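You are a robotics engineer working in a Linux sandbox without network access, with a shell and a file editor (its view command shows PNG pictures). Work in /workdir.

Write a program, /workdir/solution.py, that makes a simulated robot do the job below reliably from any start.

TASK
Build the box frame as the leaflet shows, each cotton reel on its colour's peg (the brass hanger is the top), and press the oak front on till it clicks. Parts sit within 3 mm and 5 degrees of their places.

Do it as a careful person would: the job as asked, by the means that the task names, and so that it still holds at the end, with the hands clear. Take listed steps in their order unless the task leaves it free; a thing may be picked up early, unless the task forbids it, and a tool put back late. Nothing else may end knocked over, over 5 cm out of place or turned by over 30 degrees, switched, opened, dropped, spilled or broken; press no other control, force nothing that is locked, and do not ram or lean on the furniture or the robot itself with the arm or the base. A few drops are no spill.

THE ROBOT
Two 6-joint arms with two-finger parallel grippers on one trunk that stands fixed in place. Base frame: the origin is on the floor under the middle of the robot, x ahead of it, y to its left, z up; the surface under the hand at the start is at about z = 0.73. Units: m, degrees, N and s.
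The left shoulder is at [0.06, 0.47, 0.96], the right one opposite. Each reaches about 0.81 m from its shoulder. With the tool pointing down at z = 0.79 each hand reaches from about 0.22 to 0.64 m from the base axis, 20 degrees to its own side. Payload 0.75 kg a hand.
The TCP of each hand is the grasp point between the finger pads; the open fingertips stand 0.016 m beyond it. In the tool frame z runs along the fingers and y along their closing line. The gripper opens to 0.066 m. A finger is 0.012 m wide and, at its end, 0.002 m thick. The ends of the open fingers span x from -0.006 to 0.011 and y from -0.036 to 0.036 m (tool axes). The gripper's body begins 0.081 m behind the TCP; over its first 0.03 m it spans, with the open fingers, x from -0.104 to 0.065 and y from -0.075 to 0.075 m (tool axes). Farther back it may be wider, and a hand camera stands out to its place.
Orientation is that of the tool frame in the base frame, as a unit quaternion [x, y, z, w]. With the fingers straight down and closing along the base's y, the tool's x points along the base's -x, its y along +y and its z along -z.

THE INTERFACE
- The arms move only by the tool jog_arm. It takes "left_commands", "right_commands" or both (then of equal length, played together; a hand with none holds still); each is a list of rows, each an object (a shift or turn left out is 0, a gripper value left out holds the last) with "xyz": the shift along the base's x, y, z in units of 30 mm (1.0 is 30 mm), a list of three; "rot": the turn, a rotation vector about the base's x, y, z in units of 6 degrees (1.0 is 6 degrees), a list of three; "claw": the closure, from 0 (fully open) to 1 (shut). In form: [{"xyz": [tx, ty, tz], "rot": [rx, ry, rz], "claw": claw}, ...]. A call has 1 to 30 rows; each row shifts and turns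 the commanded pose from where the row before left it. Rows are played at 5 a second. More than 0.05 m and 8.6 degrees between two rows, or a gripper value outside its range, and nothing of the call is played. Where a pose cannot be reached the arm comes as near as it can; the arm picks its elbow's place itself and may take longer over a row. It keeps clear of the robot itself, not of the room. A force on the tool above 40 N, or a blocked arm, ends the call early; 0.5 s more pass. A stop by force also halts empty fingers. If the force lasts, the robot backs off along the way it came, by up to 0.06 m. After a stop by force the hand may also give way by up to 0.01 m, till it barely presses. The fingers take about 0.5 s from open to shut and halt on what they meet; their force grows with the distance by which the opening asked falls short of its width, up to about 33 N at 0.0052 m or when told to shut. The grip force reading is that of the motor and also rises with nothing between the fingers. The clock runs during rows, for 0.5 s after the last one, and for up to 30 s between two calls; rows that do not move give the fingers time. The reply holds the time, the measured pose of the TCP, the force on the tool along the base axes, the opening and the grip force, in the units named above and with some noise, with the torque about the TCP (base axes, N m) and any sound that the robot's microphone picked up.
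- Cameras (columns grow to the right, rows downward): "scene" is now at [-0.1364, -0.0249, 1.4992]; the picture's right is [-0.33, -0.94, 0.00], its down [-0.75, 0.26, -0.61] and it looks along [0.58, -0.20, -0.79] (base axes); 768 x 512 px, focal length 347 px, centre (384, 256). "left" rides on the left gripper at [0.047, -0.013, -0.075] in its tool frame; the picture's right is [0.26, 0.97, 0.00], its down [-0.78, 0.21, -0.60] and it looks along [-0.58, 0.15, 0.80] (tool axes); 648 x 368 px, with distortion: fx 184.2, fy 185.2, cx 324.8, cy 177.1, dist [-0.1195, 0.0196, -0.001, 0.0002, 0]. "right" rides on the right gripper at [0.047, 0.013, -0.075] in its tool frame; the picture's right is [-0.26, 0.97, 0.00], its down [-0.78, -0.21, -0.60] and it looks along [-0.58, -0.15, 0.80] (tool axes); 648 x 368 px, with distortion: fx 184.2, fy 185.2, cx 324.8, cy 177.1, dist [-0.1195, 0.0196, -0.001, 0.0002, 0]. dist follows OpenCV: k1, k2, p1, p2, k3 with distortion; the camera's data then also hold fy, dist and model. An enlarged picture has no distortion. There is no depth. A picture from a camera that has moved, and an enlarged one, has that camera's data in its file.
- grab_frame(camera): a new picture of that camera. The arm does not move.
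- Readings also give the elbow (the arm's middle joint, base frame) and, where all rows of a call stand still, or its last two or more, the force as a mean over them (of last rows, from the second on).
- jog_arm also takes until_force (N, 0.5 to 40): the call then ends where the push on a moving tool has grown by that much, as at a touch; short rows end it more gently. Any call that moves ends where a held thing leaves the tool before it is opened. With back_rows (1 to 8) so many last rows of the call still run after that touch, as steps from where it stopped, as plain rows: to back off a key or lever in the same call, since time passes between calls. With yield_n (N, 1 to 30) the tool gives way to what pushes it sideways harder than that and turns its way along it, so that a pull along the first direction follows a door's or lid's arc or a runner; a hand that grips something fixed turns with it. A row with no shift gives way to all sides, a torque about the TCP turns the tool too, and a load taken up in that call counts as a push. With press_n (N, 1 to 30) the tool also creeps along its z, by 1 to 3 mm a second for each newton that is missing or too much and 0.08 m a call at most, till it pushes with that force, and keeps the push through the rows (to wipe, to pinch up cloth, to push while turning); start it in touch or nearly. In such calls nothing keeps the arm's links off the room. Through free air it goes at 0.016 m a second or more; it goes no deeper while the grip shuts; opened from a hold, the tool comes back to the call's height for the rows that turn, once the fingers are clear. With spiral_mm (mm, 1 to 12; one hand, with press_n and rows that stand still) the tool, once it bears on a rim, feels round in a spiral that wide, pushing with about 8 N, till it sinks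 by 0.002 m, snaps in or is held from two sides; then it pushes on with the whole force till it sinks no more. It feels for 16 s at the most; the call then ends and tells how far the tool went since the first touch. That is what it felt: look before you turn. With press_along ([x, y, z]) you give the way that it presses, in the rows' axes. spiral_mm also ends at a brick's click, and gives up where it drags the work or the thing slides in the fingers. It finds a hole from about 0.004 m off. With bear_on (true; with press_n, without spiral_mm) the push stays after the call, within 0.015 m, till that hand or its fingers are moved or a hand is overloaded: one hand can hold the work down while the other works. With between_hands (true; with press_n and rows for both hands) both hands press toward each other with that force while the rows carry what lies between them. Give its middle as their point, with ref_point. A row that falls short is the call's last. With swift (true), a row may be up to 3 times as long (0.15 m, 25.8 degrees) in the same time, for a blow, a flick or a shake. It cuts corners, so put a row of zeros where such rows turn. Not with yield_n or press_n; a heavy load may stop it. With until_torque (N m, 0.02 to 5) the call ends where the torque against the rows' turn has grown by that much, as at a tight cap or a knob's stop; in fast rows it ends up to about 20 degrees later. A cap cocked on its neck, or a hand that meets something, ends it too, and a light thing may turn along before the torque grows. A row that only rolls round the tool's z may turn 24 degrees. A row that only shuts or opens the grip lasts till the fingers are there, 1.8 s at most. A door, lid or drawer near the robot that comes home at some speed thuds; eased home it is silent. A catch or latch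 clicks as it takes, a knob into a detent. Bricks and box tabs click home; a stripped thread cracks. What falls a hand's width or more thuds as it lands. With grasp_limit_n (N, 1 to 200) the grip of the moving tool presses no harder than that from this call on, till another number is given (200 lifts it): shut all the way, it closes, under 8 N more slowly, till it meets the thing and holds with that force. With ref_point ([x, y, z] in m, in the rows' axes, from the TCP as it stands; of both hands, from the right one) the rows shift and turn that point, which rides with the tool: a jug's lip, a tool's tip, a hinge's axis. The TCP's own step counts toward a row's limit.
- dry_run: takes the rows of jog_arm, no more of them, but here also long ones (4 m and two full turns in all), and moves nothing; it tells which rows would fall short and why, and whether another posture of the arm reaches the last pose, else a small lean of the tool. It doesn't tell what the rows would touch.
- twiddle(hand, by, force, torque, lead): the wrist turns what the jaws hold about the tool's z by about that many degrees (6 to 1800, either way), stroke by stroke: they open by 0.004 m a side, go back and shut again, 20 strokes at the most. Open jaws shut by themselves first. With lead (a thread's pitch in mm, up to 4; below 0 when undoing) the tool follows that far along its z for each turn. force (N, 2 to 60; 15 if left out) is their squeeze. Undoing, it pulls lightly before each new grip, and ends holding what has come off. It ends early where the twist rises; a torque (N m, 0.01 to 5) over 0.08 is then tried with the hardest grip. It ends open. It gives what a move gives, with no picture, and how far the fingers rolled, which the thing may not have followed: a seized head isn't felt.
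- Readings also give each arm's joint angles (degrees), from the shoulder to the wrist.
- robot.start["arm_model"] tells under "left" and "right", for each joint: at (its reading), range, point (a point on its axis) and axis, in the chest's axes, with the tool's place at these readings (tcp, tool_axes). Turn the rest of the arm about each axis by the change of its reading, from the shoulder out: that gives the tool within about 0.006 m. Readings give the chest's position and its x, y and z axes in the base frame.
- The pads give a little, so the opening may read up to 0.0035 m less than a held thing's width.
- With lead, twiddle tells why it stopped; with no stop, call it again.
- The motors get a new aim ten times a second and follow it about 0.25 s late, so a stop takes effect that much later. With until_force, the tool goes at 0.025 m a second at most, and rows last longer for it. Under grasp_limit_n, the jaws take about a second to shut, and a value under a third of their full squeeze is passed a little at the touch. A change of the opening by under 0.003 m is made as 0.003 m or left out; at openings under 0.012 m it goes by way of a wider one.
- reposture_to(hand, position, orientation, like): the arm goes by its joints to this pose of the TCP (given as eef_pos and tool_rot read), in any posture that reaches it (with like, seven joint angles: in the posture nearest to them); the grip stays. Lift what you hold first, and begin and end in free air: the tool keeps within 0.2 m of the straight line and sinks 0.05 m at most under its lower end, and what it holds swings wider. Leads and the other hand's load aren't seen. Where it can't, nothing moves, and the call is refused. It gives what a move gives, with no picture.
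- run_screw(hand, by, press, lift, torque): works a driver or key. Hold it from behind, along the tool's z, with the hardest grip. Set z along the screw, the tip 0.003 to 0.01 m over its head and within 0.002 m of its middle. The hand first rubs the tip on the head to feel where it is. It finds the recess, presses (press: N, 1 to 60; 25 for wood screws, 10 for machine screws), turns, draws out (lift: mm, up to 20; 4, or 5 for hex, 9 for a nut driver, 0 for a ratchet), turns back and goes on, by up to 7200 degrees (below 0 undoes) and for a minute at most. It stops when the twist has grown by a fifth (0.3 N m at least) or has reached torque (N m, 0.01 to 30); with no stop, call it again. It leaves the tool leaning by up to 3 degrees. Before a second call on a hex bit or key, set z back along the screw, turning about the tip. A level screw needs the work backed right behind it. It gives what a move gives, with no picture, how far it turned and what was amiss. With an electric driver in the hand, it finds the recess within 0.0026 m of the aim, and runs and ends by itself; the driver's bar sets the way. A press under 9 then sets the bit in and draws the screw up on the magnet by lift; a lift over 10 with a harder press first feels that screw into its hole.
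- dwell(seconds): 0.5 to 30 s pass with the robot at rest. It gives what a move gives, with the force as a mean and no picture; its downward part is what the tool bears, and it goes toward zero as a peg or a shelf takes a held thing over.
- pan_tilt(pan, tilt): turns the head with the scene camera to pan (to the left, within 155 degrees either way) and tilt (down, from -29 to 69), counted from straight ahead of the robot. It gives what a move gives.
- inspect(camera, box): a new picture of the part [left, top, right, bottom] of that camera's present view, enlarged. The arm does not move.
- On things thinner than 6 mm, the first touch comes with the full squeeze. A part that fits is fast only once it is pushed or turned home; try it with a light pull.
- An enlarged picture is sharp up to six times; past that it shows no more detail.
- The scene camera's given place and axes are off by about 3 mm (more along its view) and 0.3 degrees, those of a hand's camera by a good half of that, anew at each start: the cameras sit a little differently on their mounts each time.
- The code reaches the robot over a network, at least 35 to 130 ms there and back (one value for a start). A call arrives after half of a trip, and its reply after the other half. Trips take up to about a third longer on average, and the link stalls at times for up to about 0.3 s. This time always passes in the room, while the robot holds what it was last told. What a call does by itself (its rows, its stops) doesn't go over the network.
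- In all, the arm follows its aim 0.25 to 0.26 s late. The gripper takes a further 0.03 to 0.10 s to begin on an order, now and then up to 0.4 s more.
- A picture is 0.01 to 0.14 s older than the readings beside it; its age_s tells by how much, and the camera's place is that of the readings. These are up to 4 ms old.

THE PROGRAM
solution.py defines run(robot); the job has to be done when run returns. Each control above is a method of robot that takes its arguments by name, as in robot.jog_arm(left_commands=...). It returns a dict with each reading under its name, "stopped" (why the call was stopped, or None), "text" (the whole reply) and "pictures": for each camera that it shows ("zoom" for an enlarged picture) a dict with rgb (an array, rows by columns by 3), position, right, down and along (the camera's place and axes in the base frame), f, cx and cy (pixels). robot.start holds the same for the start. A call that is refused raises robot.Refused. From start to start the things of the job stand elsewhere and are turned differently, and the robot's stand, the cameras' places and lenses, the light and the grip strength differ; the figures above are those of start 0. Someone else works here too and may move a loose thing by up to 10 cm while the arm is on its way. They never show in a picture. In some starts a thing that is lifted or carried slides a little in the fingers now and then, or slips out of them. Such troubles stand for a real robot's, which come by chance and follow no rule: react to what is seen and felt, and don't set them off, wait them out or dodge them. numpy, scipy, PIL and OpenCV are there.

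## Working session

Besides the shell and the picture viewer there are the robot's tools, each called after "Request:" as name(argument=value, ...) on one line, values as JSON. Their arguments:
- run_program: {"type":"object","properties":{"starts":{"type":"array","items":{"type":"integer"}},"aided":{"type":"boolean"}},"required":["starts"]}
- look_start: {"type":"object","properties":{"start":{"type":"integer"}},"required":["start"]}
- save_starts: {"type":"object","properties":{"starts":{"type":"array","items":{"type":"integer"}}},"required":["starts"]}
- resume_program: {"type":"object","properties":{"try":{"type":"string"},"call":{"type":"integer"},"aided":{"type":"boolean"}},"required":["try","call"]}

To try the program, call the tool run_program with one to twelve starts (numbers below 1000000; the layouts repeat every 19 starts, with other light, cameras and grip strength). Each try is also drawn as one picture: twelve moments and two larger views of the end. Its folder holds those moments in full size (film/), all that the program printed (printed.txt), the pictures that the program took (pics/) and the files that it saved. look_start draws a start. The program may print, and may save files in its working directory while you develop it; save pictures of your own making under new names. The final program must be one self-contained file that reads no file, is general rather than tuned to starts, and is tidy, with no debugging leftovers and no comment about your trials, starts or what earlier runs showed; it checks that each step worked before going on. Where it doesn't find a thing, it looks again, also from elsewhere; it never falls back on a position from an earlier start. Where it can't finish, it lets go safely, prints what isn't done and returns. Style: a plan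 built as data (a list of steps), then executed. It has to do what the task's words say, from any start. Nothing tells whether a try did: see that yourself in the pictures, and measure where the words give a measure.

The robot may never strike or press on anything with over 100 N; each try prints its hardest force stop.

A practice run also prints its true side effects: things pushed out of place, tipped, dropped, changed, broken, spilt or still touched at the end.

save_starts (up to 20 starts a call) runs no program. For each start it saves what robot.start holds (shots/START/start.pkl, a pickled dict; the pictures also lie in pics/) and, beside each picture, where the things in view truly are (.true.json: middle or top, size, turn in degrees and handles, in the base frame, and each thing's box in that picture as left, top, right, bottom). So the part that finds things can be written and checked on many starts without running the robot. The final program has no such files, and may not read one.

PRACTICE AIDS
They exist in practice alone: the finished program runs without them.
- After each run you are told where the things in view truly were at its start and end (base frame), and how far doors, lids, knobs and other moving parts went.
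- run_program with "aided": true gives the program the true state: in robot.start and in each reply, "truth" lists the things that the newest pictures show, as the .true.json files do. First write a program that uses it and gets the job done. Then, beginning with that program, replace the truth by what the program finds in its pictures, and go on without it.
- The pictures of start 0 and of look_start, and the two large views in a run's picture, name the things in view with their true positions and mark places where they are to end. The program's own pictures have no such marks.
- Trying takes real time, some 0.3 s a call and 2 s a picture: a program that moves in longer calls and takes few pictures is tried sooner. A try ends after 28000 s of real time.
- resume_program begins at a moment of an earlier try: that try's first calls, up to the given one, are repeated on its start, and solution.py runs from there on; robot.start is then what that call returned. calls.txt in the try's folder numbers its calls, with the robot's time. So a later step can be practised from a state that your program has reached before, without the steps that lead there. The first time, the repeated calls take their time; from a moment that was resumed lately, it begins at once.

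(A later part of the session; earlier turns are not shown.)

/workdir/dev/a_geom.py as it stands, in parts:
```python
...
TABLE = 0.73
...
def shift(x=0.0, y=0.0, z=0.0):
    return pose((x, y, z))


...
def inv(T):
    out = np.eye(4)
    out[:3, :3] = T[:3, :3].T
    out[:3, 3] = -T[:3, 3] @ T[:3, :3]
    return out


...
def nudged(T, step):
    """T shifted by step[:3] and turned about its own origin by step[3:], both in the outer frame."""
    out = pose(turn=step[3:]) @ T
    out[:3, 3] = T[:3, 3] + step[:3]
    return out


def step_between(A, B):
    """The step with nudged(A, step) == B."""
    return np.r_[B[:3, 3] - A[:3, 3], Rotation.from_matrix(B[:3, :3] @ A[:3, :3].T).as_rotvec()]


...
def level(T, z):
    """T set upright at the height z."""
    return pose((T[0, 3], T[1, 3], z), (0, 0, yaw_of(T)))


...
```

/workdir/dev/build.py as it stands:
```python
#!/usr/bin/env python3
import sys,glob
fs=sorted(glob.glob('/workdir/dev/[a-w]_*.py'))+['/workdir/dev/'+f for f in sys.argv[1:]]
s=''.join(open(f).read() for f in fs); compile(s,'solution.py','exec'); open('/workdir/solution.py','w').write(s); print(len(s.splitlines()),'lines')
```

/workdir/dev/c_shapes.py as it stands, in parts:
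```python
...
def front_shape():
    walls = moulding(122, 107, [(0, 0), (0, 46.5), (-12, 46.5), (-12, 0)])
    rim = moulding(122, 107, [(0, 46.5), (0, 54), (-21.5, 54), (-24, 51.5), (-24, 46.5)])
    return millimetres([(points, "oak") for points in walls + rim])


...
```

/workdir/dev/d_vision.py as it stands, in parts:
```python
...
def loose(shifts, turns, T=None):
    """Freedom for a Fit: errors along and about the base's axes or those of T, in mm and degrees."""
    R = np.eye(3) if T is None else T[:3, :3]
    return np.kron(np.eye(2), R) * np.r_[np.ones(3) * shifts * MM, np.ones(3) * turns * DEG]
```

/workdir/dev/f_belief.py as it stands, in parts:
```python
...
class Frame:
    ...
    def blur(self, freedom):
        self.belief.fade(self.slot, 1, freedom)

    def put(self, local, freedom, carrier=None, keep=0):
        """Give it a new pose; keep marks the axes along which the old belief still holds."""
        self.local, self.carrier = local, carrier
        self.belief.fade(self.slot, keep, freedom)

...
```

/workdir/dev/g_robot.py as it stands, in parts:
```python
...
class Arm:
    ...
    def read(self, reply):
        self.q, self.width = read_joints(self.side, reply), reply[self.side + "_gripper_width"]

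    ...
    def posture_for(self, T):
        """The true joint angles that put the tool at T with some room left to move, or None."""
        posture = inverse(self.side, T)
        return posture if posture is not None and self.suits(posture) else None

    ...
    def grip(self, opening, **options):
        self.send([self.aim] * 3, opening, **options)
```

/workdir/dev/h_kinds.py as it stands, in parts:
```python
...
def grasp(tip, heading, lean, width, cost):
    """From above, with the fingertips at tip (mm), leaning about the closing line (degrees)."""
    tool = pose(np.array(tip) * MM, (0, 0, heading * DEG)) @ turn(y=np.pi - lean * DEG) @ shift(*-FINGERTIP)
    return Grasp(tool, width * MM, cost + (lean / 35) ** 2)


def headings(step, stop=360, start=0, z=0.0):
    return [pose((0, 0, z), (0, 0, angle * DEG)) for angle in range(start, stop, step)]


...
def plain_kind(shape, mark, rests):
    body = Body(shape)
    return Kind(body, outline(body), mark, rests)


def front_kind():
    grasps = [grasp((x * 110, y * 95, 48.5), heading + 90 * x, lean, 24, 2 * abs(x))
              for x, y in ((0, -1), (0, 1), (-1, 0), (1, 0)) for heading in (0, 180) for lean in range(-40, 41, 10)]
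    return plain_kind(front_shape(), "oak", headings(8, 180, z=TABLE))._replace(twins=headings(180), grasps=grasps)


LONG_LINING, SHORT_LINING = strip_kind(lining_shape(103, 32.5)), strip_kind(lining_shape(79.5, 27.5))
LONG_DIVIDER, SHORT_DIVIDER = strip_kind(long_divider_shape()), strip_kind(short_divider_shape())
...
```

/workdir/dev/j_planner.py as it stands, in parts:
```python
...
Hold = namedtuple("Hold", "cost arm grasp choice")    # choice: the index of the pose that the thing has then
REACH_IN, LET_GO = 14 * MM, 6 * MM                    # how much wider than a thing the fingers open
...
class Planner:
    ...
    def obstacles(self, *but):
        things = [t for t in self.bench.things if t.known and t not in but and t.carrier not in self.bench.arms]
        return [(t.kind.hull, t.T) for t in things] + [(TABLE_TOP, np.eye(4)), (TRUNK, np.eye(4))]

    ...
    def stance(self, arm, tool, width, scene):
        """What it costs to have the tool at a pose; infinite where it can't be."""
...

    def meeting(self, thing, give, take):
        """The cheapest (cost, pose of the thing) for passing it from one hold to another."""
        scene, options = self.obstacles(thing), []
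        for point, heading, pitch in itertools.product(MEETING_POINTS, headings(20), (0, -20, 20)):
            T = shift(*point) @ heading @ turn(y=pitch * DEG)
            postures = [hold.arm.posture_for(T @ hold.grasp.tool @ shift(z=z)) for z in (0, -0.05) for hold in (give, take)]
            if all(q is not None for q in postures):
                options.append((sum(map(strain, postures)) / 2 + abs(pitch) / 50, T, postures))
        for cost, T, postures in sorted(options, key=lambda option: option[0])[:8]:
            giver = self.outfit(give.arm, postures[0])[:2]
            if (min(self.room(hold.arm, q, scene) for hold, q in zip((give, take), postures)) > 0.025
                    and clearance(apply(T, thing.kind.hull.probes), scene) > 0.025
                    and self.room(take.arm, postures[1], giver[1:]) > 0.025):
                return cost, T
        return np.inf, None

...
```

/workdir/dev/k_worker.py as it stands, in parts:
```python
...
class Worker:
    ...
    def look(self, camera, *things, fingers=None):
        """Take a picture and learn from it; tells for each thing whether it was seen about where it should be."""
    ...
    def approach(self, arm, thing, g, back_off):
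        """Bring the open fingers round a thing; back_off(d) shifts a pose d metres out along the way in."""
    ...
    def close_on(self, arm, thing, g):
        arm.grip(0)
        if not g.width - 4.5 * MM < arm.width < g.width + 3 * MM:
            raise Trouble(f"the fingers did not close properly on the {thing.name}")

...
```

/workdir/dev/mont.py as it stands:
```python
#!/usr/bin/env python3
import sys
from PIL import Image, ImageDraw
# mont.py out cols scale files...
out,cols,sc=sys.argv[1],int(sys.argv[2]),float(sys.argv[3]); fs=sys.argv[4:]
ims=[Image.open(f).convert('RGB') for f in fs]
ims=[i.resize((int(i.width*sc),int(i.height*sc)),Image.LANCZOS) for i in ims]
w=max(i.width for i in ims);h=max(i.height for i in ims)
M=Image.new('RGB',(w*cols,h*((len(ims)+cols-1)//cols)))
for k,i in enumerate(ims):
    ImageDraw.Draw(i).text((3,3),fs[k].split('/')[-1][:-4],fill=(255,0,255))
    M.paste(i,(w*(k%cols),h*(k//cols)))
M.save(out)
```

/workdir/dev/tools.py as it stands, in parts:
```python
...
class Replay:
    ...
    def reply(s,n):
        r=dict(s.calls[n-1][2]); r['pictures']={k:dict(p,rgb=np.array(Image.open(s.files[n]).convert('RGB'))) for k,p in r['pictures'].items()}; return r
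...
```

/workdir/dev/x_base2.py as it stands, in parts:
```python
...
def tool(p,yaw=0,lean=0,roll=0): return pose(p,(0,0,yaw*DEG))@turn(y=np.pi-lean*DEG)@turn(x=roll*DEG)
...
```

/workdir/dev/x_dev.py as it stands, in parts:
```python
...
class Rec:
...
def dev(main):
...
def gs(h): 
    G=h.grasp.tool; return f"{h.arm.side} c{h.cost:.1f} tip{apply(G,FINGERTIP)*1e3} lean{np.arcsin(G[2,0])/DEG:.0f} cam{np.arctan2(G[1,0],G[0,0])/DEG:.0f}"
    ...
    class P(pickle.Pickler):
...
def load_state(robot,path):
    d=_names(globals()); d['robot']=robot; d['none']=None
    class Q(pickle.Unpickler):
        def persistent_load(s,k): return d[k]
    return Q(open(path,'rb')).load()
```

```bash
cd /workdir; dev/mont.py /tmp/a.png 3 0.8 $(ls runs/022_start39/ov/* | tail -3) $(ls runs/022_start46/ov/* | tail -3) $(ls runs/022_start57/ov/* | tail -1) $(ls runs/022_start53/ov/* | tail -1) $(ls runs/022_start46/film/* | tail -1)
```

```text
(no output)
```

View /tmp/a.png

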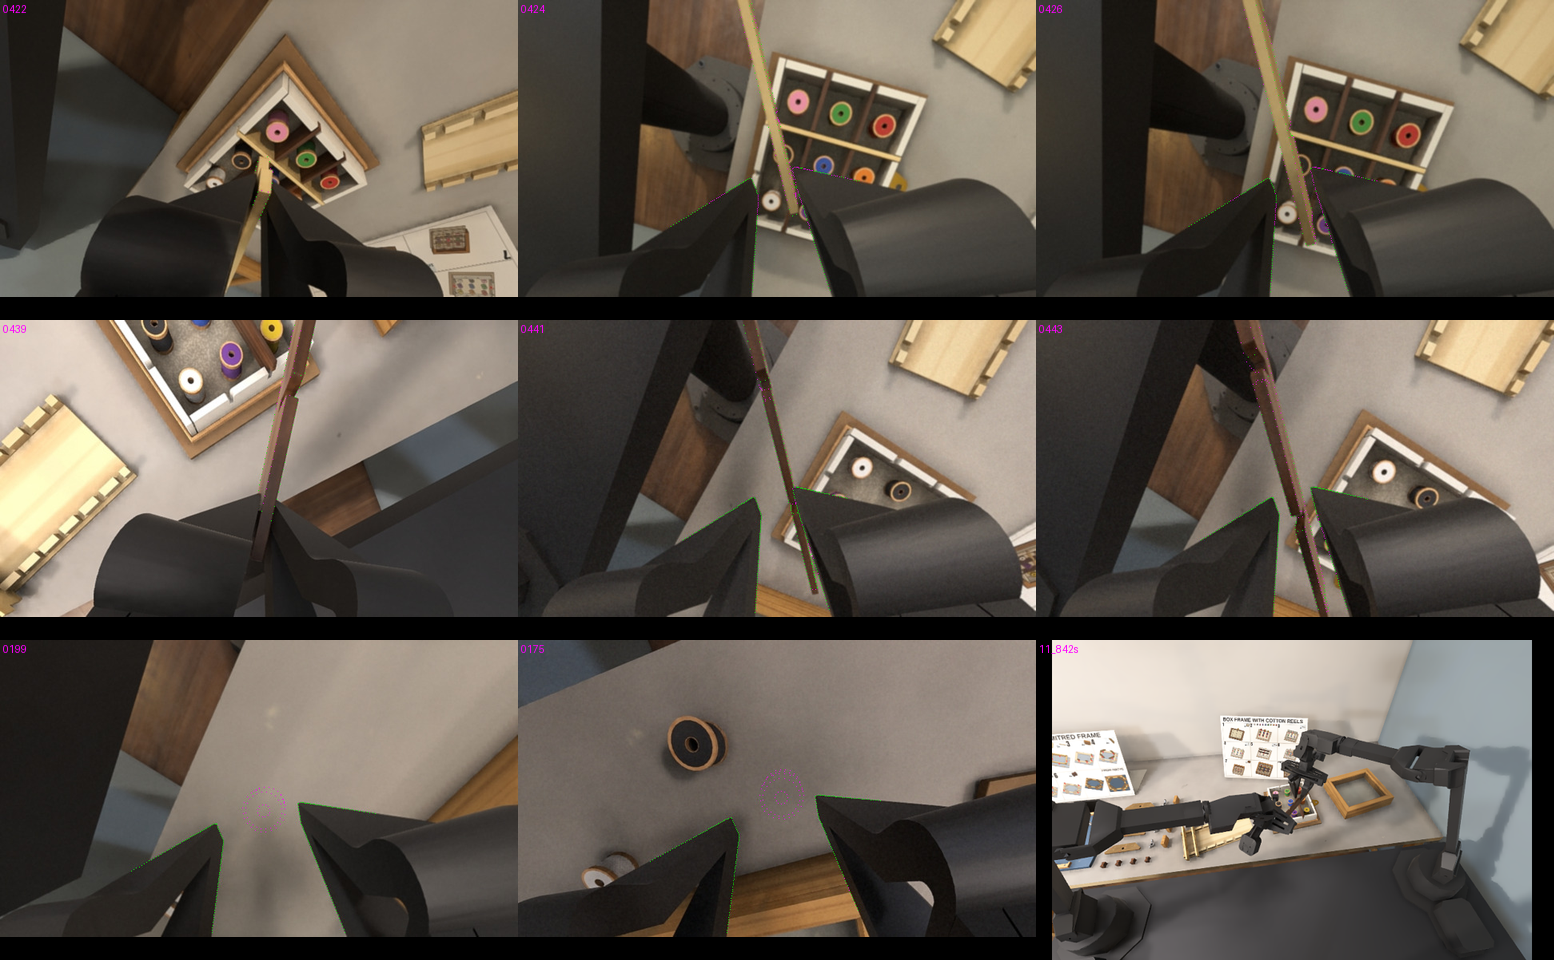

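```bash
cd /workdir; awk '/PLAN upper long/,/PLAN lower long/' runs/022_start46/log.txt | grep -v "fingers\|back wide\|rack" | cut -c1-200; grep -h "PLAN.*\(lining\|divider\)" runs/022_start{39,40}/log.txt | cut -c1-200
```

```text
[361] PLAN upper long divider left c0.1 tip[75.  0. -2.] lean20 cam180 | (array([330., -90., 950.]), 80) | right c0.2 tip[-15.   0.  -2.] lean20 cam-0
[363]    fit left upper long divider  0.43 n50 [-0.5 -0.3 -0.   0.1  0.   0. ]
[363]    fit left upper long divider wide 0.43 n50 [-0.5 -0.3 -0.   0.   0.   0. ]
[364]   settled [ 0.4  0.1  0.7 -0.2 -0.6 -0.2]
[365]    fit left upper long divider  0.45 n48 [-0.4 -0.2 -0.   0.   0.   0. ]
[365]    fit left upper long divider wide 0.45 n48 [-0.4 -0.2 -0.1  0.   0.   0. ]
[365]   settled [ 0.5  0.   0.5 -0.2 -0.6 -0.2]
[368]   grip left 0.0 0.0039
[371]    fit scene upper long divider  0.89 n179 [ 0.2 -0.  -1.1  0.1 -1.7  0.2] *
[372]    fit left upper long divider  0.44 n32 [-0.5 -0.5 -0.1 -0.2  0.5 -0.2]
[372]    fit left upper long divider wide 0.77 n56 [-1.  -0.6 -1.5  1.1  1.4 -0.4] *
[374]    fit right upper long divider  1.00 n189 [-0.4  2.3  2.3 -0.4  1.4  0.3] *
[375]   settled [-1.   1.3  0.1  0.3  0.1  0.5]
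[376]    fit right upper long divider  0.69 n104 [ 0.1 -0.3  0.1 -0.1 -0.3 -0.1]
[376]    fit right upper long divider wide 0.90 n258 [-1.9  1.  -4.8  5.3  4.  -0.4] *
[378]   settled [ 1.2 -0.4 -2.  -0.1 -0.   0. ]
[381]   grip right 0.0 0.0042
[382]   grip left 25.0 0.0249
[387]    fit scene back  0.81 n288 [-0.2  0.3  0.1 -0.  -0.1  0. ] *
[387]    fit scene upper long divider  0.00 n0 [0. 0. 0. 0. 0. 0.]
[387]    fit scene upper long divider wide 0.00 n0 [0. 0. 0. 0. 0. 0.]
[388]    fit right back  0.93 n186 [-0.7 -0.5 -0.  -0.   0.  -0. ] *
[388]    fit right upper long divider  0.49 n33 [-0.2  0.4  0.9 -0.7  0.2 -0.1]
[388]    fit right upper long divider wide 0.71 n48 [ 1.2  0.7  1.1 -1.1  4.3 -0. ] *
[389]   settled [ 1.  -0.8  1.3  0.2  0.2 -0.3]
[390]    fit scene back  0.81 n272 [ 0.1  0.1  0.1 -0.  -0.   0. ] *
[390]    fit scene upper long divider  0.00 n0 [0. 0. 0. 0. 0. 0.]
[390]    fit scene upper long divider wide 0.00 n0 [0. 0. 0. 0. 0. 0.]
[391]    fit right back  0.93 n181 [-0.5 -0.4 -0.1 -0.   0.  -0.1] *
[391]    fit right upper long divider  0.66 n46 [ 0.4  0.3 -1.  -0.1  0.5  0. ] *
[391]    fit right upper long divider wide 0.73 n49 [ 1.7  0.6 -2.  -0.4  1.7  0. ]
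[392]   settled [ 0.1 -0.2 -0.4 -0.1 -0.3  0.1]
[397]   LOWER 4.9 [ 1.8  0.7  4.9  0.1 -1.2  0.3] [-3.7, -4.8, 15.3]
[400]   settled [ 0.2  0.5 -0.  -0.   0.2 -0. ]
[401]    fit scene back  0.79 n263 [-0.2 -0.  -0.  -0.   0.   0. ] *
[401]    fit scene upper long divider  0.00 n0 [0. 0. 0. 0. 0. 0.]
[401]    fit scene upper long divider wide 0.00 n0 [0. 0. 0. 0. 0. 0.]
[402]    fit right back  0.88 n172 [-0.  -0.4 -0.2 -0.   0.   0.1] *
[402]    fit right upper long divider  0.47 n34 [-0.1 -0.  -1.4 -0.6  1.3 -0.2]
[402]    fit right upper long divider wide 0.67 n49 [ 1.3  0.5 -3.6 -0.9  6.4 -0. ] *
[405]   settled [ 0.1  0.5 -0.4  0.1 -0.1 -0. ]
[410]   LOWER 3.2 [ 1.8  0.1  3.2  0.1 -0.9 -0.1] [-7.1, -9.7, 14.7]
[412]   settled [ 1.7  0.8  0.7 -0.   0.2  0.3]
[413]    fit scene back  0.77 n250 [-0.1  0.1 -0.1 -0.  -0.  -0. ] *
[413]    fit scene upper long divider  0.29 n4 [ 0.7  0.   2.2  0.1 -2.3 -0.4]
[413]    fit scene upper long divider wide 0.31 n5 [ 0.5 -0.3  1.9 -0.3 -2.9 -0.5]
[414]    fit right back  0.91 n196 [-0.7 -0.7 -0.3  0.1  0.2  0.1] *
[414]    fit right upper long divider  0.60 n44 [ 0.2  0.1 -1.8 -0.4  1.4 -0.2] *
[414]    fit right upper long divider wide 0.63 n48 [ 1.8  0.5 -3.5 -0.7  3.4 -0. ]
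[418]   settled [-0.5  0.5 -1.1  0.1 -0.  -0.1]
[423]   LOWER 2.2 [ 1.3  0.6  2.2  0.  -0.6 -0. ] [-7.3, -9.4, 13.8]
[424]   grip right 17.9 0.0179
[425] PLAN lower long divider left c0.0 tip[75.  0. -2.] lean30 cam180 | (array([330., -90., 950.]), 140) | right c0.2 tip[-15.   0.  -2.] lean10 cam-0
[236] PLAN top lining left c0.3 tip[-90.   0.   3.] lean20 cam-0 | None | left c0.3 tip[-90.   0.   3.] lean20 cam-0
[259] PLAN bottom lining left c0.0 tip[-15.   0.   3.] lean-10 cam180 | None | left c0.2 tip[-15.   0.   3.] lean-10 cam180
[277] PLAN left lining left c0.0 tip[0. 0. 3.] lean-10 cam180 | None | left c0.0 tip[0. 0. 3.] lean-10 cam180
[298] PLAN right lining left c0.3 tip[-60.   0.   9.] lean-20 cam180 | (array([360.,   0., 930.]), -60) | right c0.5 tip[45.  0.  3.] lean20 cam180
[334] PLAN upper long divider left c0.4 tip[-45.   0.   4.] lean-20 cam180 | None | left c0.1 tip[-45.   0.   4.] lean-20 cam180
[359] PLAN lower long divider left c0.0 tip[0. 0. 4.] lean-20 cam180 | None | left c0.2 tip[0. 0. 4.] lean-20 cam180
[385] PLAN left short divider left c0.0 tip[0. 0. 4.] lean-20 cam180 | None | left c0.2 tip[0. 0. 4.] lean-20 cam180
[411] PLAN right short divider left c1.0 tip[-75.   0.  -2.] lean-20 cam180 | (array([360.,   0., 930.]), -60) | right c0.3 tip[45.  0. -2.] lean20 cam180
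[219] PLAN top lining left c0.1 tip[-15.   0.   3.] lean-20 cam180 | None | left c0.1 tip[-15.   0.   3.] lean-20 cam180
[244] PLAN bottom lining left c0.3 tip[-45.   0.   3.] lean20 cam-0 | (array([360.,   0., 930.]), -100) | right c1.0 tip[15.  0.  3.] lean30 cam180
[280] PLAN left lining left c0.0 tip[-60.   0.   3.] lean10 cam-0 | (array([360.,   0., 930.]), -100) | right c0.6 tip[45.  0.  3.] lean20 cam180
[321] PLAN right lining left c0.0 tip[15.  0.  3.] lean10 cam180 | None | left c0.3 tip[15.  0.  3.] lean10 cam180
[353] PLAN upper long divider left c1.3 tip[-45.   0.   4.] lean-20 cam180 | None | left c0.6 tip[-45.   0.   4.] lean-20 cam180
[375] PLAN lower long divider left c0.2 tip[60.  0. -2.] lean-0 cam180 | (array([360.,   0., 930.]), 80) | right c0.6 tip[-60.   0.  -2.] lean20 cam-0
[413] PLAN left short divider left c0.1 tip[75.  0. -2.] lean-0 cam180 | (array([360.,   0., 930.]), 80) | right c0.3 tip[-45.   0.  -2.] lean20 cam-0
[449] PLAN right short divider left c0.1 tip[75.  0. -2.] lean-0 cam180 | (array([360.,   0., 930.]), 80) | right c0.3 tip[-45.   0.  -2.] lean20 cam-0
```

```bash
cd /workdir; ls runs/022_start46/ov | tail -22 | tr '\n' ' '; dev/mont.py /tmp/a.png 3 0.8 $(ls runs/022_start46/ov/* | tail -14 | head -8) 
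```

```text
0348.jpg 0349.jpg 0363.jpg 0365.jpg 0371.jpg 0372.jpg 0374.jpg 0376.jpg 0387.jpg 0388.jpg 0390.jpg 0391.jpg 0401.jpg 0402.jpg 0413.jpg 0414.jpg 0429.jpg 0431.jpg 0438.jpg 0439.jpg 0441.jpg 0443.jpg 
```

View /tmp/a.png

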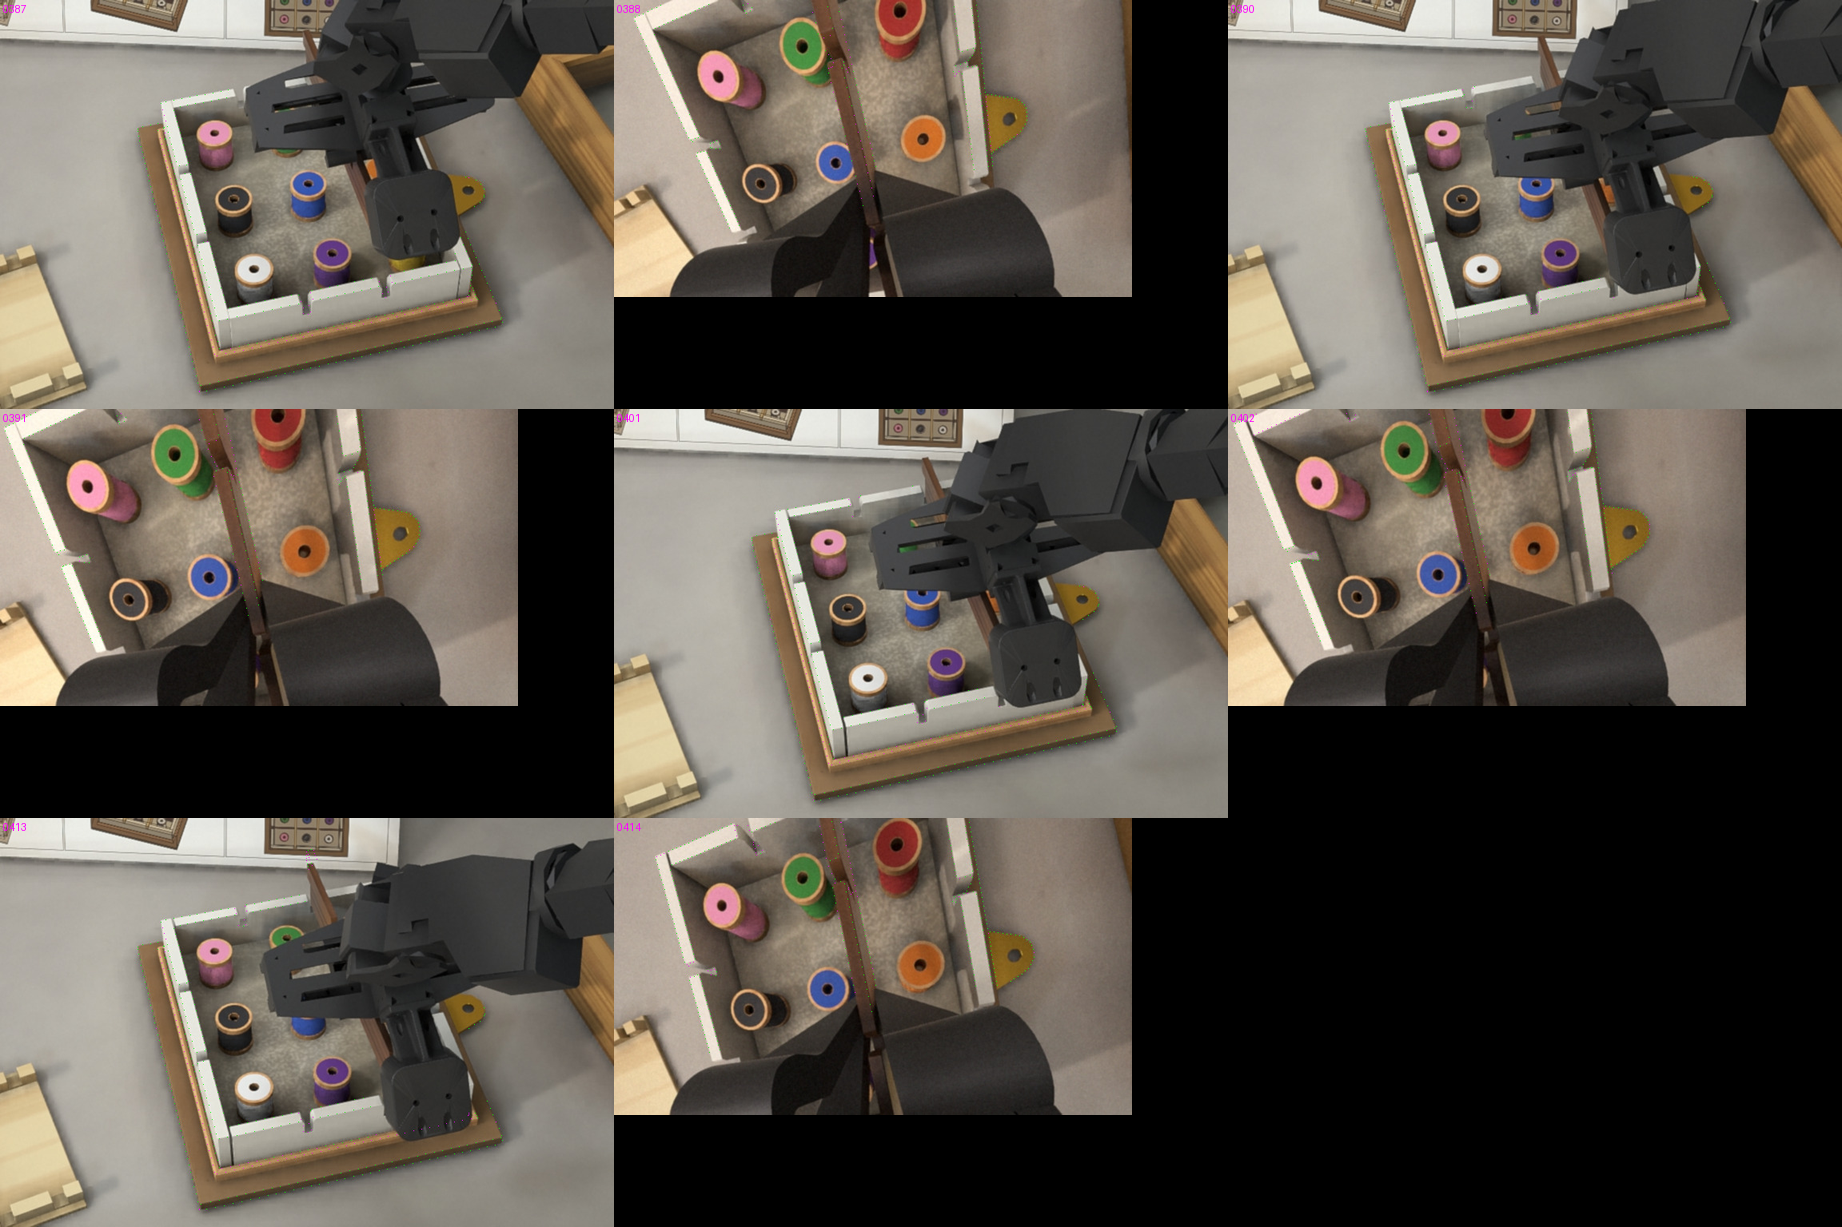

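```bash
cd /workdir; for s in 57 39 40 41 46 51 53 55; do echo == $s; grep -E "wide.*\*" runs/022_start$s/log.txt | cut -c1-150; done;  awk '/PLAN blue/,/PLAN purple/' runs/022_start46/log.txt | grep -v "fingers\|back wide\|rack" | cut -c1-200 | tail -22
```

```text
== 57
[57]    fit scene orange reel wide 0.75 n41 [-0.6 -0.3 -0.2 -0.6  2.7 -0.2] *
[58]    fit right orange reel wide 0.86 n69 [ 0.8  0.5  0.4  1.2 -3.5  0.2] *
== 39
[168]    fit right back wide 0.91 n172 [-0.6  0.8 -0.7 -0.4  0.   0.1] *
[376]    fit left lower long divider wide 0.54 n35 [-0.2 -0.1 -0.2 -0.4  1.  -0.3] *
== 40
[385]    fit left lower long divider wide 0.72 n47 [0.  0.8 0.3 0.2 2.1 0.1] *
[399]    fit right lower long divider wide 0.70 n48 [-1.1  0.  -1.7 -1.2  1.5  0.7] *
== 41
[228]    fit left top lining wide 0.81 n41 [-0.5 -1.2 -0.9  0.3 -0.9  0. ] *
[344]    fit left upper long divider wide 0.73 n56 [-0.5  0.3 -1.   0.8  1.5 -0.4] *
[430]    fit right right short divider wide 0.57 n86 [-0.3 -0.7 -2.2  0.6  1.   0.6] *
[441]    fit right right short divider wide 0.84 n51 [-1.8 -0.1  2.7  0.6 -2.2 -0.1] *
== 46
[248]    fit scene top lining wide 0.95 n42 [ 1.4  0.5 -4.7 -0.6  4.2 -0.3] *
[276]    fit scene bottom lining wide 0.87 n24 [ 2.2  0.4  2.1  0.8 -2.6  0.3] *
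[320]    fit right left lining wide 0.87 n40 [ 0.5  5.6 -1.6 -0.5 -1.5 -1.1] *
[372]    fit left upper long divider wide 0.77 n56 [-1.  -0.6 -1.5  1.1  1.4 -0.4] *
[376]    fit right upper long divider wide 0.90 n258 [-1.9  1.  -4.8  5.3  4.  -0.4] *
[388]    fit right upper long divider wide 0.71 n48 [ 1.2  0.7  1.1 -1.1  4.3 -0. ] *
[402]    fit right upper long divider wide 0.67 n49 [ 1.3  0.5 -3.6 -0.9  6.4 -0. ] *
[438]    fit scene lower long divider wide 0.89 n114 [ 0.8  0.4 -7.2  3.2  3.   0. ] *
== 51
[342]    fit left upper long divider wide 0.50 n32 [-0.6 -0.   0.2 -0.1  1.4 -0.3] *
[344]    fit right upper long divider wide 0.84 n92 [ 0.2  0.7 -1.5 -0.1 -0.1  0.2] *
[431]    fit right left short divider wide 0.70 n41 [ 1.9  0.4 -0.3  2.6  2.1 -0.3] *
[471]    fit right right short divider wide 0.73 n37 [ 1.1 -0.2  1.7 -0.8  1.1  0. ] *
== 53
== 55
[56]    fit right orange reel wide 0.83 n78 [ 0.1  0.7 -0.5  2.4 -0.5 -0. ] *
[78]    fit right yellow reel wide 0.78 n63 [ 1.   0.1  0.1 -0.5 -2.4  0.2] *
[80]    fit scene yellow reel wide 0.77 n58 [-0.7 -0.1 -0.6 -0.2  2.9 -0.1] *
[81]    fit right yellow reel wide 0.81 n68 [ 0.7  0.1 -0.2  0.  -2.6  0.1] *
[125]    fit scene blue reel  0.74 n20 [-0.1 -0.1 -0.1  0.   0.  -0. ] *
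[125]    fit scene blue reel wide 0.78 n21 [-0.1 -0.1 -0.2  0.3 -0.1 -0. ]
[126]    fit right back  0.92 n461 [-0.3 -0.8 -0.6  0.1 -0.  -0.1] *
[126]    fit right blue reel  0.83 n70 [-0.  -0.2  0.2  0.5  0.   0. ] *
[127]   settled [ 0.6 -0.5  1.7 -0.1 -0.3  0.1]
[128]    fit scene back  0.84 n604 [ 0.   0.1  0.2 -0.   0.   0. ] *
[128]    fit scene blue reel  0.73 n16 [-0.4 -0.3 -0.5 -0.1  0.1  0. ] *
[128]    fit scene blue reel wide 0.73 n16 [-0.2 -0.4 -0.7  0.   0.3  0. ]
[129]    fit right back  0.88 n426 [-0.3 -0.4 -0.2  0.   0.1  0. ] *
[129]    fit right blue reel  0.86 n75 [-0.  -0.   0.1  0.   0.   0. ] *
[133]   settled [-0.6 -0.1 -1.9 -0.3  0.1 -0.1]
[136]   LOWER 3.9 [ 0.5  0.6  3.9 -0.2 -0.  -0.1] [2.3, 0.8, 12.3]
[137]   settled [ 0.5  1.  -4.4 -0.1  0.   0.2]
[138]    fit scene back  0.84 n608 [ 0.3  0.5  0.1 -0.   0.  -0. ] *
[138]    fit scene blue reel  0.64 n16 [-1.  -0.1 -2.3 -0.1  0.3  0. ] *
[138]    fit scene blue reel wide 0.64 n16 [-0.4 -0.2 -3.2 -0.3  0.6  0.1]
[139]    fit right back  0.88 n367 [-1.1 -0.7 -1.6 -0.1  0.2  0. ] *
[139]    fit right blue reel  0.81 n67 [ 0.1  0.1 -1.4 -0.1 -0.1 -0. ] *
[141]   settled [ 0.4  0.3 -2.4 -0.3  0.2  0.1]
[145]   LOWER 1.2 [ 0.4  0.8  1.2 -0.  -0.1  0.1] [-0.2, -0.4, 12.8]
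[146]   grip right 43.0 0.0431
[147] PLAN purple reel right c0.0 tip[ 0.  0. -3.] lean-8 cam-30 | None | right c0.0 tip[ 0.  0. -3.] lean-8 cam-30
```

```bash
cd /workdir; python3 - <<'E'
f='dev/h_kinds.py'; s=open(f).read()
old=s[s.index("def front_kind"):s.index("LONG_LINING, SHORT")]
new='''def front_kind():
    grasps = [grasp((x * 110, y * 95, 46.5), heading + 90 * x, lean, 24, 2 * (lean / 20) ** 2)
              for x, y in ((0, -1), (0, 1), (-1, 0), (1, 0)) for heading in (0, 180) for lean in range(-40, 41, 10)]
    return plain_kind(front_shape(), "oak", headings(8, 180, z=TABLE))._replace(twins=headings(180), grasps=grasps)


'''
open(f,'w').write(s.replace(old,new))
f='dev/j_planner.py'; s=open(f).read()
s=s.replace('''    def meeting(self''','''    def escort(self, arm, thing, poses, grasps=None):
        """The cheapest hold with which an arm can go along with a thing through all the poses, or None."""
        scene = self.obstacles(thing)
        holds = [Hold(g.cost + max(self.stance(arm, T @ g.tool, g.width + LET_GO, scene) for T in poses), arm, g, 0)
                 for g in grasps or thing.kind.grasps if all(arm.posture_for(T @ g.tool) is not None for T in poses)]
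        return min((hold for hold in holds if hold.cost < np.inf), key=lambda hold: hold.cost, default=None)

    def meeting(self''')
open(f,'w').write(s)
E
cat > dev/x_f2.py <<'E'
def main(robot):
    w=load_state(robot,'/workdir/runs/022_start40/state/492.pkl'); b=w.bench; P=w.planner; arm=b.right; fr=b.things[-1]
    def see(): 
        fr.blur(loose((6,6,2),(1,1,4))); return w.look(b.head,fr)
    def slide(steps,rim):
        T0=fr.T; poses=[nudged(T0,np.array(s)/U) for s in steps]
        gr=[g for g in fr.kind.grasps if (T0[:3,:3]@g.tool[:3,3])@rim>.07]
        h=P.escort(arm,fr,[T0]+poses,gr); g=h.grasp; print(gs(h))
        w.approach(arm,fr,g,lambda T,d:shift(z=d)@T); print('at',step_between(fr.T@g.tool,arm.T)*U,b.reply['right_force']); w.close_on(arm,fr,g)
        for T in poses:
            A=arm.T; arm.slide(T@g.tool,0.008); fr.put(level(arm.T@inv(A)@fr.T,TABLE),loose(2,1)); ok=see()
            print(ok,'front err',step_between(T,fr.T)*U,'tool err',step_between(T@g.tool,arm.T)*U,arm.width,b.reply['right_force'],b.reply['right_moment'][2])
        arm.grip(g.width+0.014); arm.slide(shift(z=.05)@arm.T); see(); print('end',step_between(T,fr.T)*U)
    see()
    slide([(-30*k,-10*k,0,0,0,0) for k in range(1,6)],(0,1,0))
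    slide([(0,0,0,0,0,-15*k) for k in range(1,7)],(0,1,0))
    slide([(0,0,0,0,0,15*k) for k in range(1,7)],(1,0,0))
run=dev(main)
E
dev/build.py x_dev.py x_f2.py
```

```text
1498 lines
```

Request:
resume_program(try="022_start40", call=492)

```text
start 40: the program ran to its end; ended at 1007 s after 3 calls; force stops 0; side effects: none; picture: runs/023_start40/film.png
truly, at the start (base frame, m): box frame back middle [0.46, -0.077, 0.749], turned 92.0 degrees; long lining strip middle [0.497, 0.111, 0.757], turned -5.0 degrees; long lining strip middle [0.499, 0.147, 0.757], turned -5.0 degrees; short lining strip middle [0.502, 0.183, 0.757], turned -5.0 degrees; short lining strip middle [0.505, 0.219, 0.757], turned -5.0 degrees; long divider middle [0.508, 0.255, 0.752], turned -5.0 degrees; long divider middle [0.511, 0.291, 0.752], turned -5.0 degrees; short divider middle [0.514, 0.327, 0.752], turned -5.0 degrees; short divider middle [0.517, 0.363, 0.752], turned -5.0 degrees; red cotton reel middle [0.417, -0.517, 0.744], turned -123.0 degrees; orange cotton reel middle [0.409, -0.364, 0.744], turned -101.0 degrees; yellow cotton reel middle [0.349, -0.304, 0.744], turned -94.0 degrees; green cotton reel middle [0.357, -0.471, 0.744], turned -117.0 degrees; blue cotton reel middle [0.347, -0.256, 0.744], turned -108.0 degrees; purple cotton reel middle [0.41, -0.26, 0.744], turned -88.0 degrees; pink cotton reel middle [0.419, -0.418, 0.744], turned -82.0 degrees
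truly, at the end (base frame, m): box frame back middle [0.46, -0.077, 0.749], turned 92.0 degrees; long lining strip middle [0.389, -0.08, 0.761], turned -88.0 degrees; long lining strip middle [0.558, -0.074, 0.761], turned -88.0 degrees; short lining strip middle [0.477, -0.176, 0.761], turned -178.0 degrees; short lining strip middle [0.471, 0.022, 0.761], turned -178.0 degrees; long divider middle [0.446, -0.078, 0.766], turned -88.0 degrees; long divider middle [0.501, -0.076, 0.766], turned 92.0 degrees; short divider middle [0.474, -0.11, 0.766], turned 2.0 degrees; short divider middle [0.472, -0.044, 0.766], turned 2.0 degrees; red cotton reel middle [0.421, -0.143, 0.764], turned -124.0 degrees; orange cotton reel middle [0.419, -0.079, 0.764], turned -40.0 degrees; yellow cotton reel middle [0.417, -0.013, 0.764], turned 177.0 degrees; green cotton reel middle [0.476, -0.142, 0.764], turned -118.0 degrees; blue cotton reel middle [0.474, -0.077, 0.764], turned 44.0 degrees; purple cotton reel middle [0.472, -0.011, 0.764], turned 4.0 degrees; pink cotton reel middle [0.532, -0.14, 0.764], turned -51.0 degrees
right c0.0 tip[110.    0.   46.5] lean-0 cam90
EXC Lost the oak front is not where it was main:1495 slide:1489 approach:1285
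calls 3 real 5 cpu 2
```

```bash
cd /workdir; cat runs/023_start40/log.txt; dev/mont.py /tmp/a.png 2 1.2 runs/023_start40/ov/*
```

```text
[1]    fit scene oak front  0.35 n267 [ 3.6  0.2 -0.1  0.1  0.1  0.2]
[1]    fit scene oak front wide 0.35 n267 [ 3.6  0.1 -0.1  0.1  0.1  0.2]
[3]    fit right fingers  0.99 n108 [-0.  0.  0.  0. -0. -0.] *
[3]    fit right oak front  0.08 n22 [ 3.2  2.6 -0.8  0.1  0.3 -0.2]
[3]    fit right oak front wide 0.03 n8 [ 5.3  3.9 -1.   0.1 -0.2  5.6]
```

View /tmp/a.png

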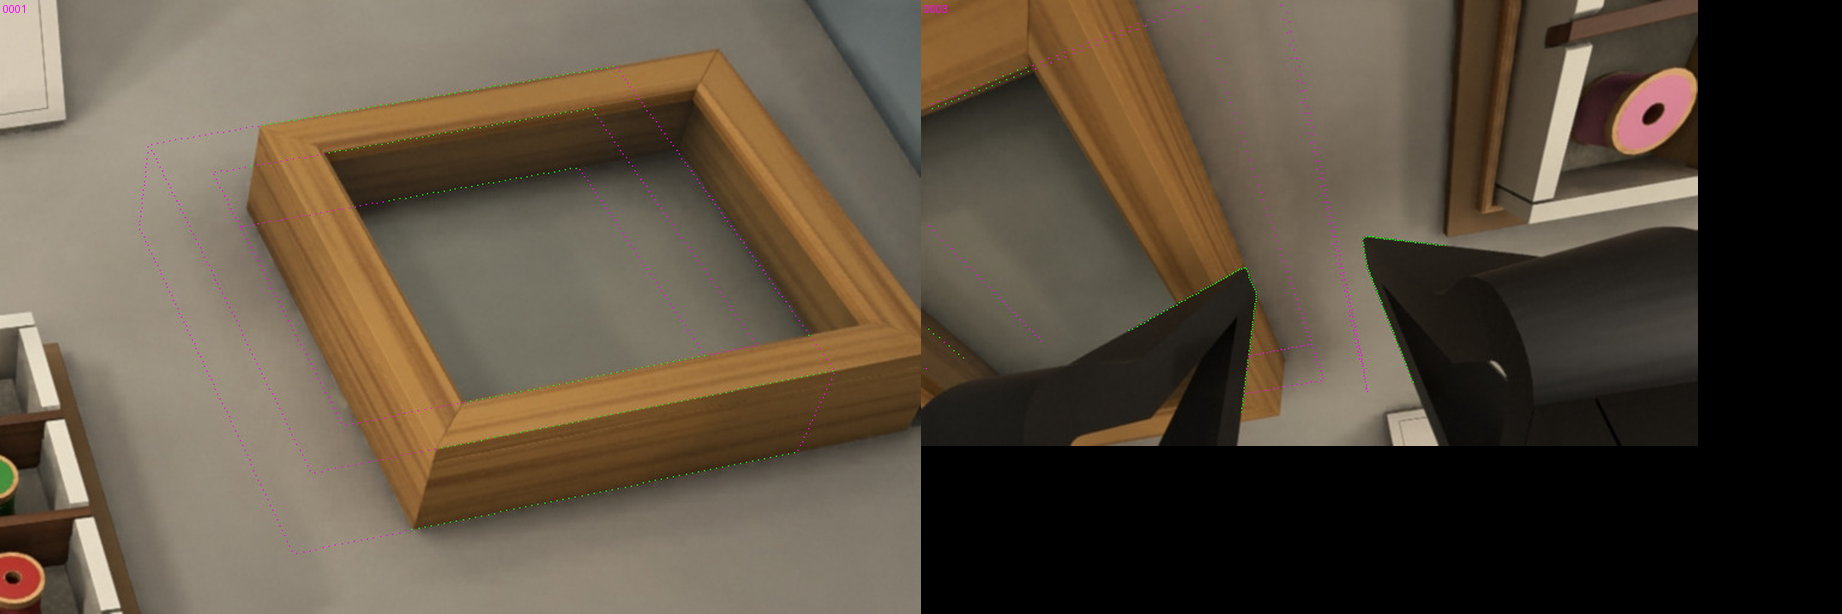

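```bash
cd /workdir; sed -i 's/^    see()$/    b.find(fr,b.charts()); see()/; s/(-30\*k,-10\*k,0,0,0,0)/(-30*k,0,0,0,0,0)/' dev/x_f2.py; dev/build.py x_dev.py x_f2.py
```

```text
1498 lines
```

Request:
resume_program(try="022_start40", call=492)

```text
start 40: the program ran to its end; ended at 1091 s after 67 calls; force stops 0; side effects: none; picture: runs/024_start40/film.png
truly, at the start (base frame, m): box frame back middle [0.46, -0.077, 0.749], turned 92.0 degrees; long lining strip middle [0.497, 0.111, 0.757], turned -5.0 degrees; long lining strip middle [0.499, 0.147, 0.757], turned -5.0 degrees; short lining strip middle [0.502, 0.183, 0.757], turned -5.0 degrees; short lining strip middle [0.505, 0.219, 0.757], turned -5.0 degrees; long divider middle [0.508, 0.255, 0.752], turned -5.0 degrees; long divider middle [0.511, 0.291, 0.752], turned -5.0 degrees; short divider middle [0.514, 0.327, 0.752], turned -5.0 degrees; short divider middle [0.517, 0.363, 0.752], turned -5.0 degrees; red cotton reel middle [0.417, -0.517, 0.744], turned -123.0 degrees; orange cotton reel middle [0.409, -0.364, 0.744], turned -101.0 degrees; yellow cotton reel middle [0.349, -0.304, 0.744], turned -94.0 degrees; green cotton reel middle [0.357, -0.471, 0.744], turned -117.0 degrees; blue cotton reel middle [0.347, -0.256, 0.744], turned -108.0 degrees; purple cotton reel middle [0.41, -0.26, 0.744], turned -88.0 degrees; pink cotton reel middle [0.419, -0.418, 0.744], turned -82.0 degrees
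truly, at the end (base frame, m): box frame back middle [0.46, -0.077, 0.749], turned 92.0 degrees; long lining strip middle [0.389, -0.08, 0.761], turned -88.0 degrees; long lining strip middle [0.558, -0.074, 0.761], turned -88.0 degrees; short lining strip middle [0.477, -0.176, 0.761], turned -178.0 degrees; short lining strip middle [0.471, 0.022, 0.761], turned -178.0 degrees; long divider middle [0.446, -0.078, 0.766], turned -88.0 degrees; long divider middle [0.501, -0.076, 0.766], turned 92.0 degrees; short divider middle [0.474, -0.11, 0.766], turned 2.0 degrees; short divider middle [0.472, -0.044, 0.766], turned 2.0 degrees; red cotton reel middle [0.421, -0.143, 0.764], turned -124.0 degrees; orange cotton reel middle [0.419, -0.079, 0.764], turned -40.0 degrees; yellow cotton reel middle [0.417, -0.013, 0.764], turned 177.0 degrees; green cotton reel middle [0.476, -0.142, 0.764], turned -118.0 degrees; blue cotton reel middle [0.474, -0.077, 0.764], turned 44.0 degrees; purple cotton reel middle [0.472, -0.011, 0.764], turned 4.0 degrees; pink cotton reel middle [0.532, -0.14, 0.764], turned -51.0 degrees
an-0 cam90
at [-0.9 -0.6 -0.3 -0.3  0.4 -0.2] [2.6, -0.5, 4.9]
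[np.True_] front err [ 5.1  1.1  0.3  0.  -0.1  1.5] tool err [ 1.3  0.6 -1.2  0.1 -0.2  1. ] 0.0238 [20.8, 4.9, -6.0] 0.24
[np.True_] front err [3.1 0.5 0.4 0.2 0.  1. ] tool err [ 0.2  0.  -0.4  0.1  0.1  0.4] 0.0238 [19.3, 4.5, -6.9] 0.32
[np.True_] front err [ 2.6 -0.3  0.4  0.2  0.   0.5] tool err [ 0.5 -0.6  0.2 -0.1  0.1 -0.1] 0.0238 [16.3, 4.5, -6.9] 0.26
[np.True_] front err [ 2.8 -0.5 -0.   0.1 -0.   0.7] tool err [ 0.  -0.8 -0.1 -0.  -0.1  0.1] 0.0238 [14.9, 4.5, -6.9] 0.25
[np.True_] front err [ 2.5  0.3  0.2  0.2 -0.   0.7] tool err [-0.3  0.1  0.3  0.1 -0.2  0. ] 0.0238 [14.2, 4.4, -7.6] 0.25
end [ 2.6  0.2 -0.5 -0.1 -0.   0.6]
right c0.0 tip[110.    0.   46.5] lean-0 cam90
at [ 0.5 -0.1 -1.2  0.2  0.2 -0.4] [2.1, 1.0, 5.6]
[np.True_] front err [5.5 0.2 1.1 0.1 0.1 3.2] tool err [-0.7  0.6 -1.1 -0.3 -0.1  1.6] 0.0239 [-12.8, -2.9, 0.8] 0.31
[np.True_] front err [ 4.7 -3.   1.3  0.5 -0.2  3.3] tool err [-0.5 -1.1 -0.8  0.1 -0.1  0.3] 0.0241 [-13.3, -4.2, -0.5] 0.34
[np.True_] front err [ 1.5 -1.2  2.4  0.4 -0.1  2.5] tool err [-0.5  0.7  0.4  0.  -0.2  0. ] 0.0239 [-14.2, -3.5, 1.5] 0.35
[np.True_] front err [ 2.9 -3.7  0.   0.  -0.1  2.4] tool err [ 0.3 -0.3  0.3 -0.3  0.1 -0.2] 0.0241 [-15.3, -3.9, 1.5] 0.32
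[np.True_] front err [ 1.3 -4.5  0.3  0.  -0.1  3.1] tool err [-0.6 -0.4 -0.2 -0.1  0.  -0.1] 0.0243 [-10.9, -0.8, 0.4] 0.34
[np.True_] front err [ 1.6 -6.6  0.2 -0.  -0.2  4.4] tool err [ 0.4  0.3 -0.6 -0.1 -0.2  0.3] 0.0245 [-13.8, -1.2, 1.0] 0.38
end [ 1.5 -6.6  0.2 -0.  -0.2  4.4]
right c0.0 tip[110.    0.   46.5] lean-0 cam90
at [ 0.6  0.8 -0.7 -0.2  0.2 -0.1] [4.4, 0.3, 4.6]
[np.True_] front err [-3.   5.1 -0.   0.   0.  -2.8] tool err [-1.3  1.1 -1.1  0.3  0.5 -1.7] 0.0238 [16.5, 3.0, -7.2] -0.29
[np.True_] front err [ 0.1  0.  -0.4  0.  -0.1 -1.2] tool err [-0.1 -0.5 -0.   0.2 -0.2  0.4] 0.0239 [17.0, 3.5, -6.3] -0.27
[np.True_] front err [-0.8  1.3  2.1  0.2  0.1 -1.5] tool err [ 1.7 -0.1  0.8 -0.1 -0.1 -0.1] 0.0238 [14.5, 3.9, -8.2] -0.35
[np.True_] front err [-2.2 -0.8  0.6  0.3 -0.1 -2.2] tool err [ 0.1 -1.3  1.3  0.   0.1 -0.1] 0.0239 [13.2, 3.7, -5.0] -0.33
[np.True_] front err [-4.2  0.5  1.  -0.1  0.2 -4.2] tool err [ 1.3 -0.4  1.2  0.2 -0.1 -0.1] 0.0243 [11.3, 3.2, -4.4] -0.38
[np.True_] front err [-6.7 -0.5  0.1 -0.1  0.1 -6.2] tool err [ 0.9  1.1  0.6 -0.   0.  -0.5] 0.0247 [12.4, 4.1, -5.2] -0.42
end [-6.5 -0.7 -0.2 -0.2  0.  -6.2]
calls 67 real 89 cpu 12
```

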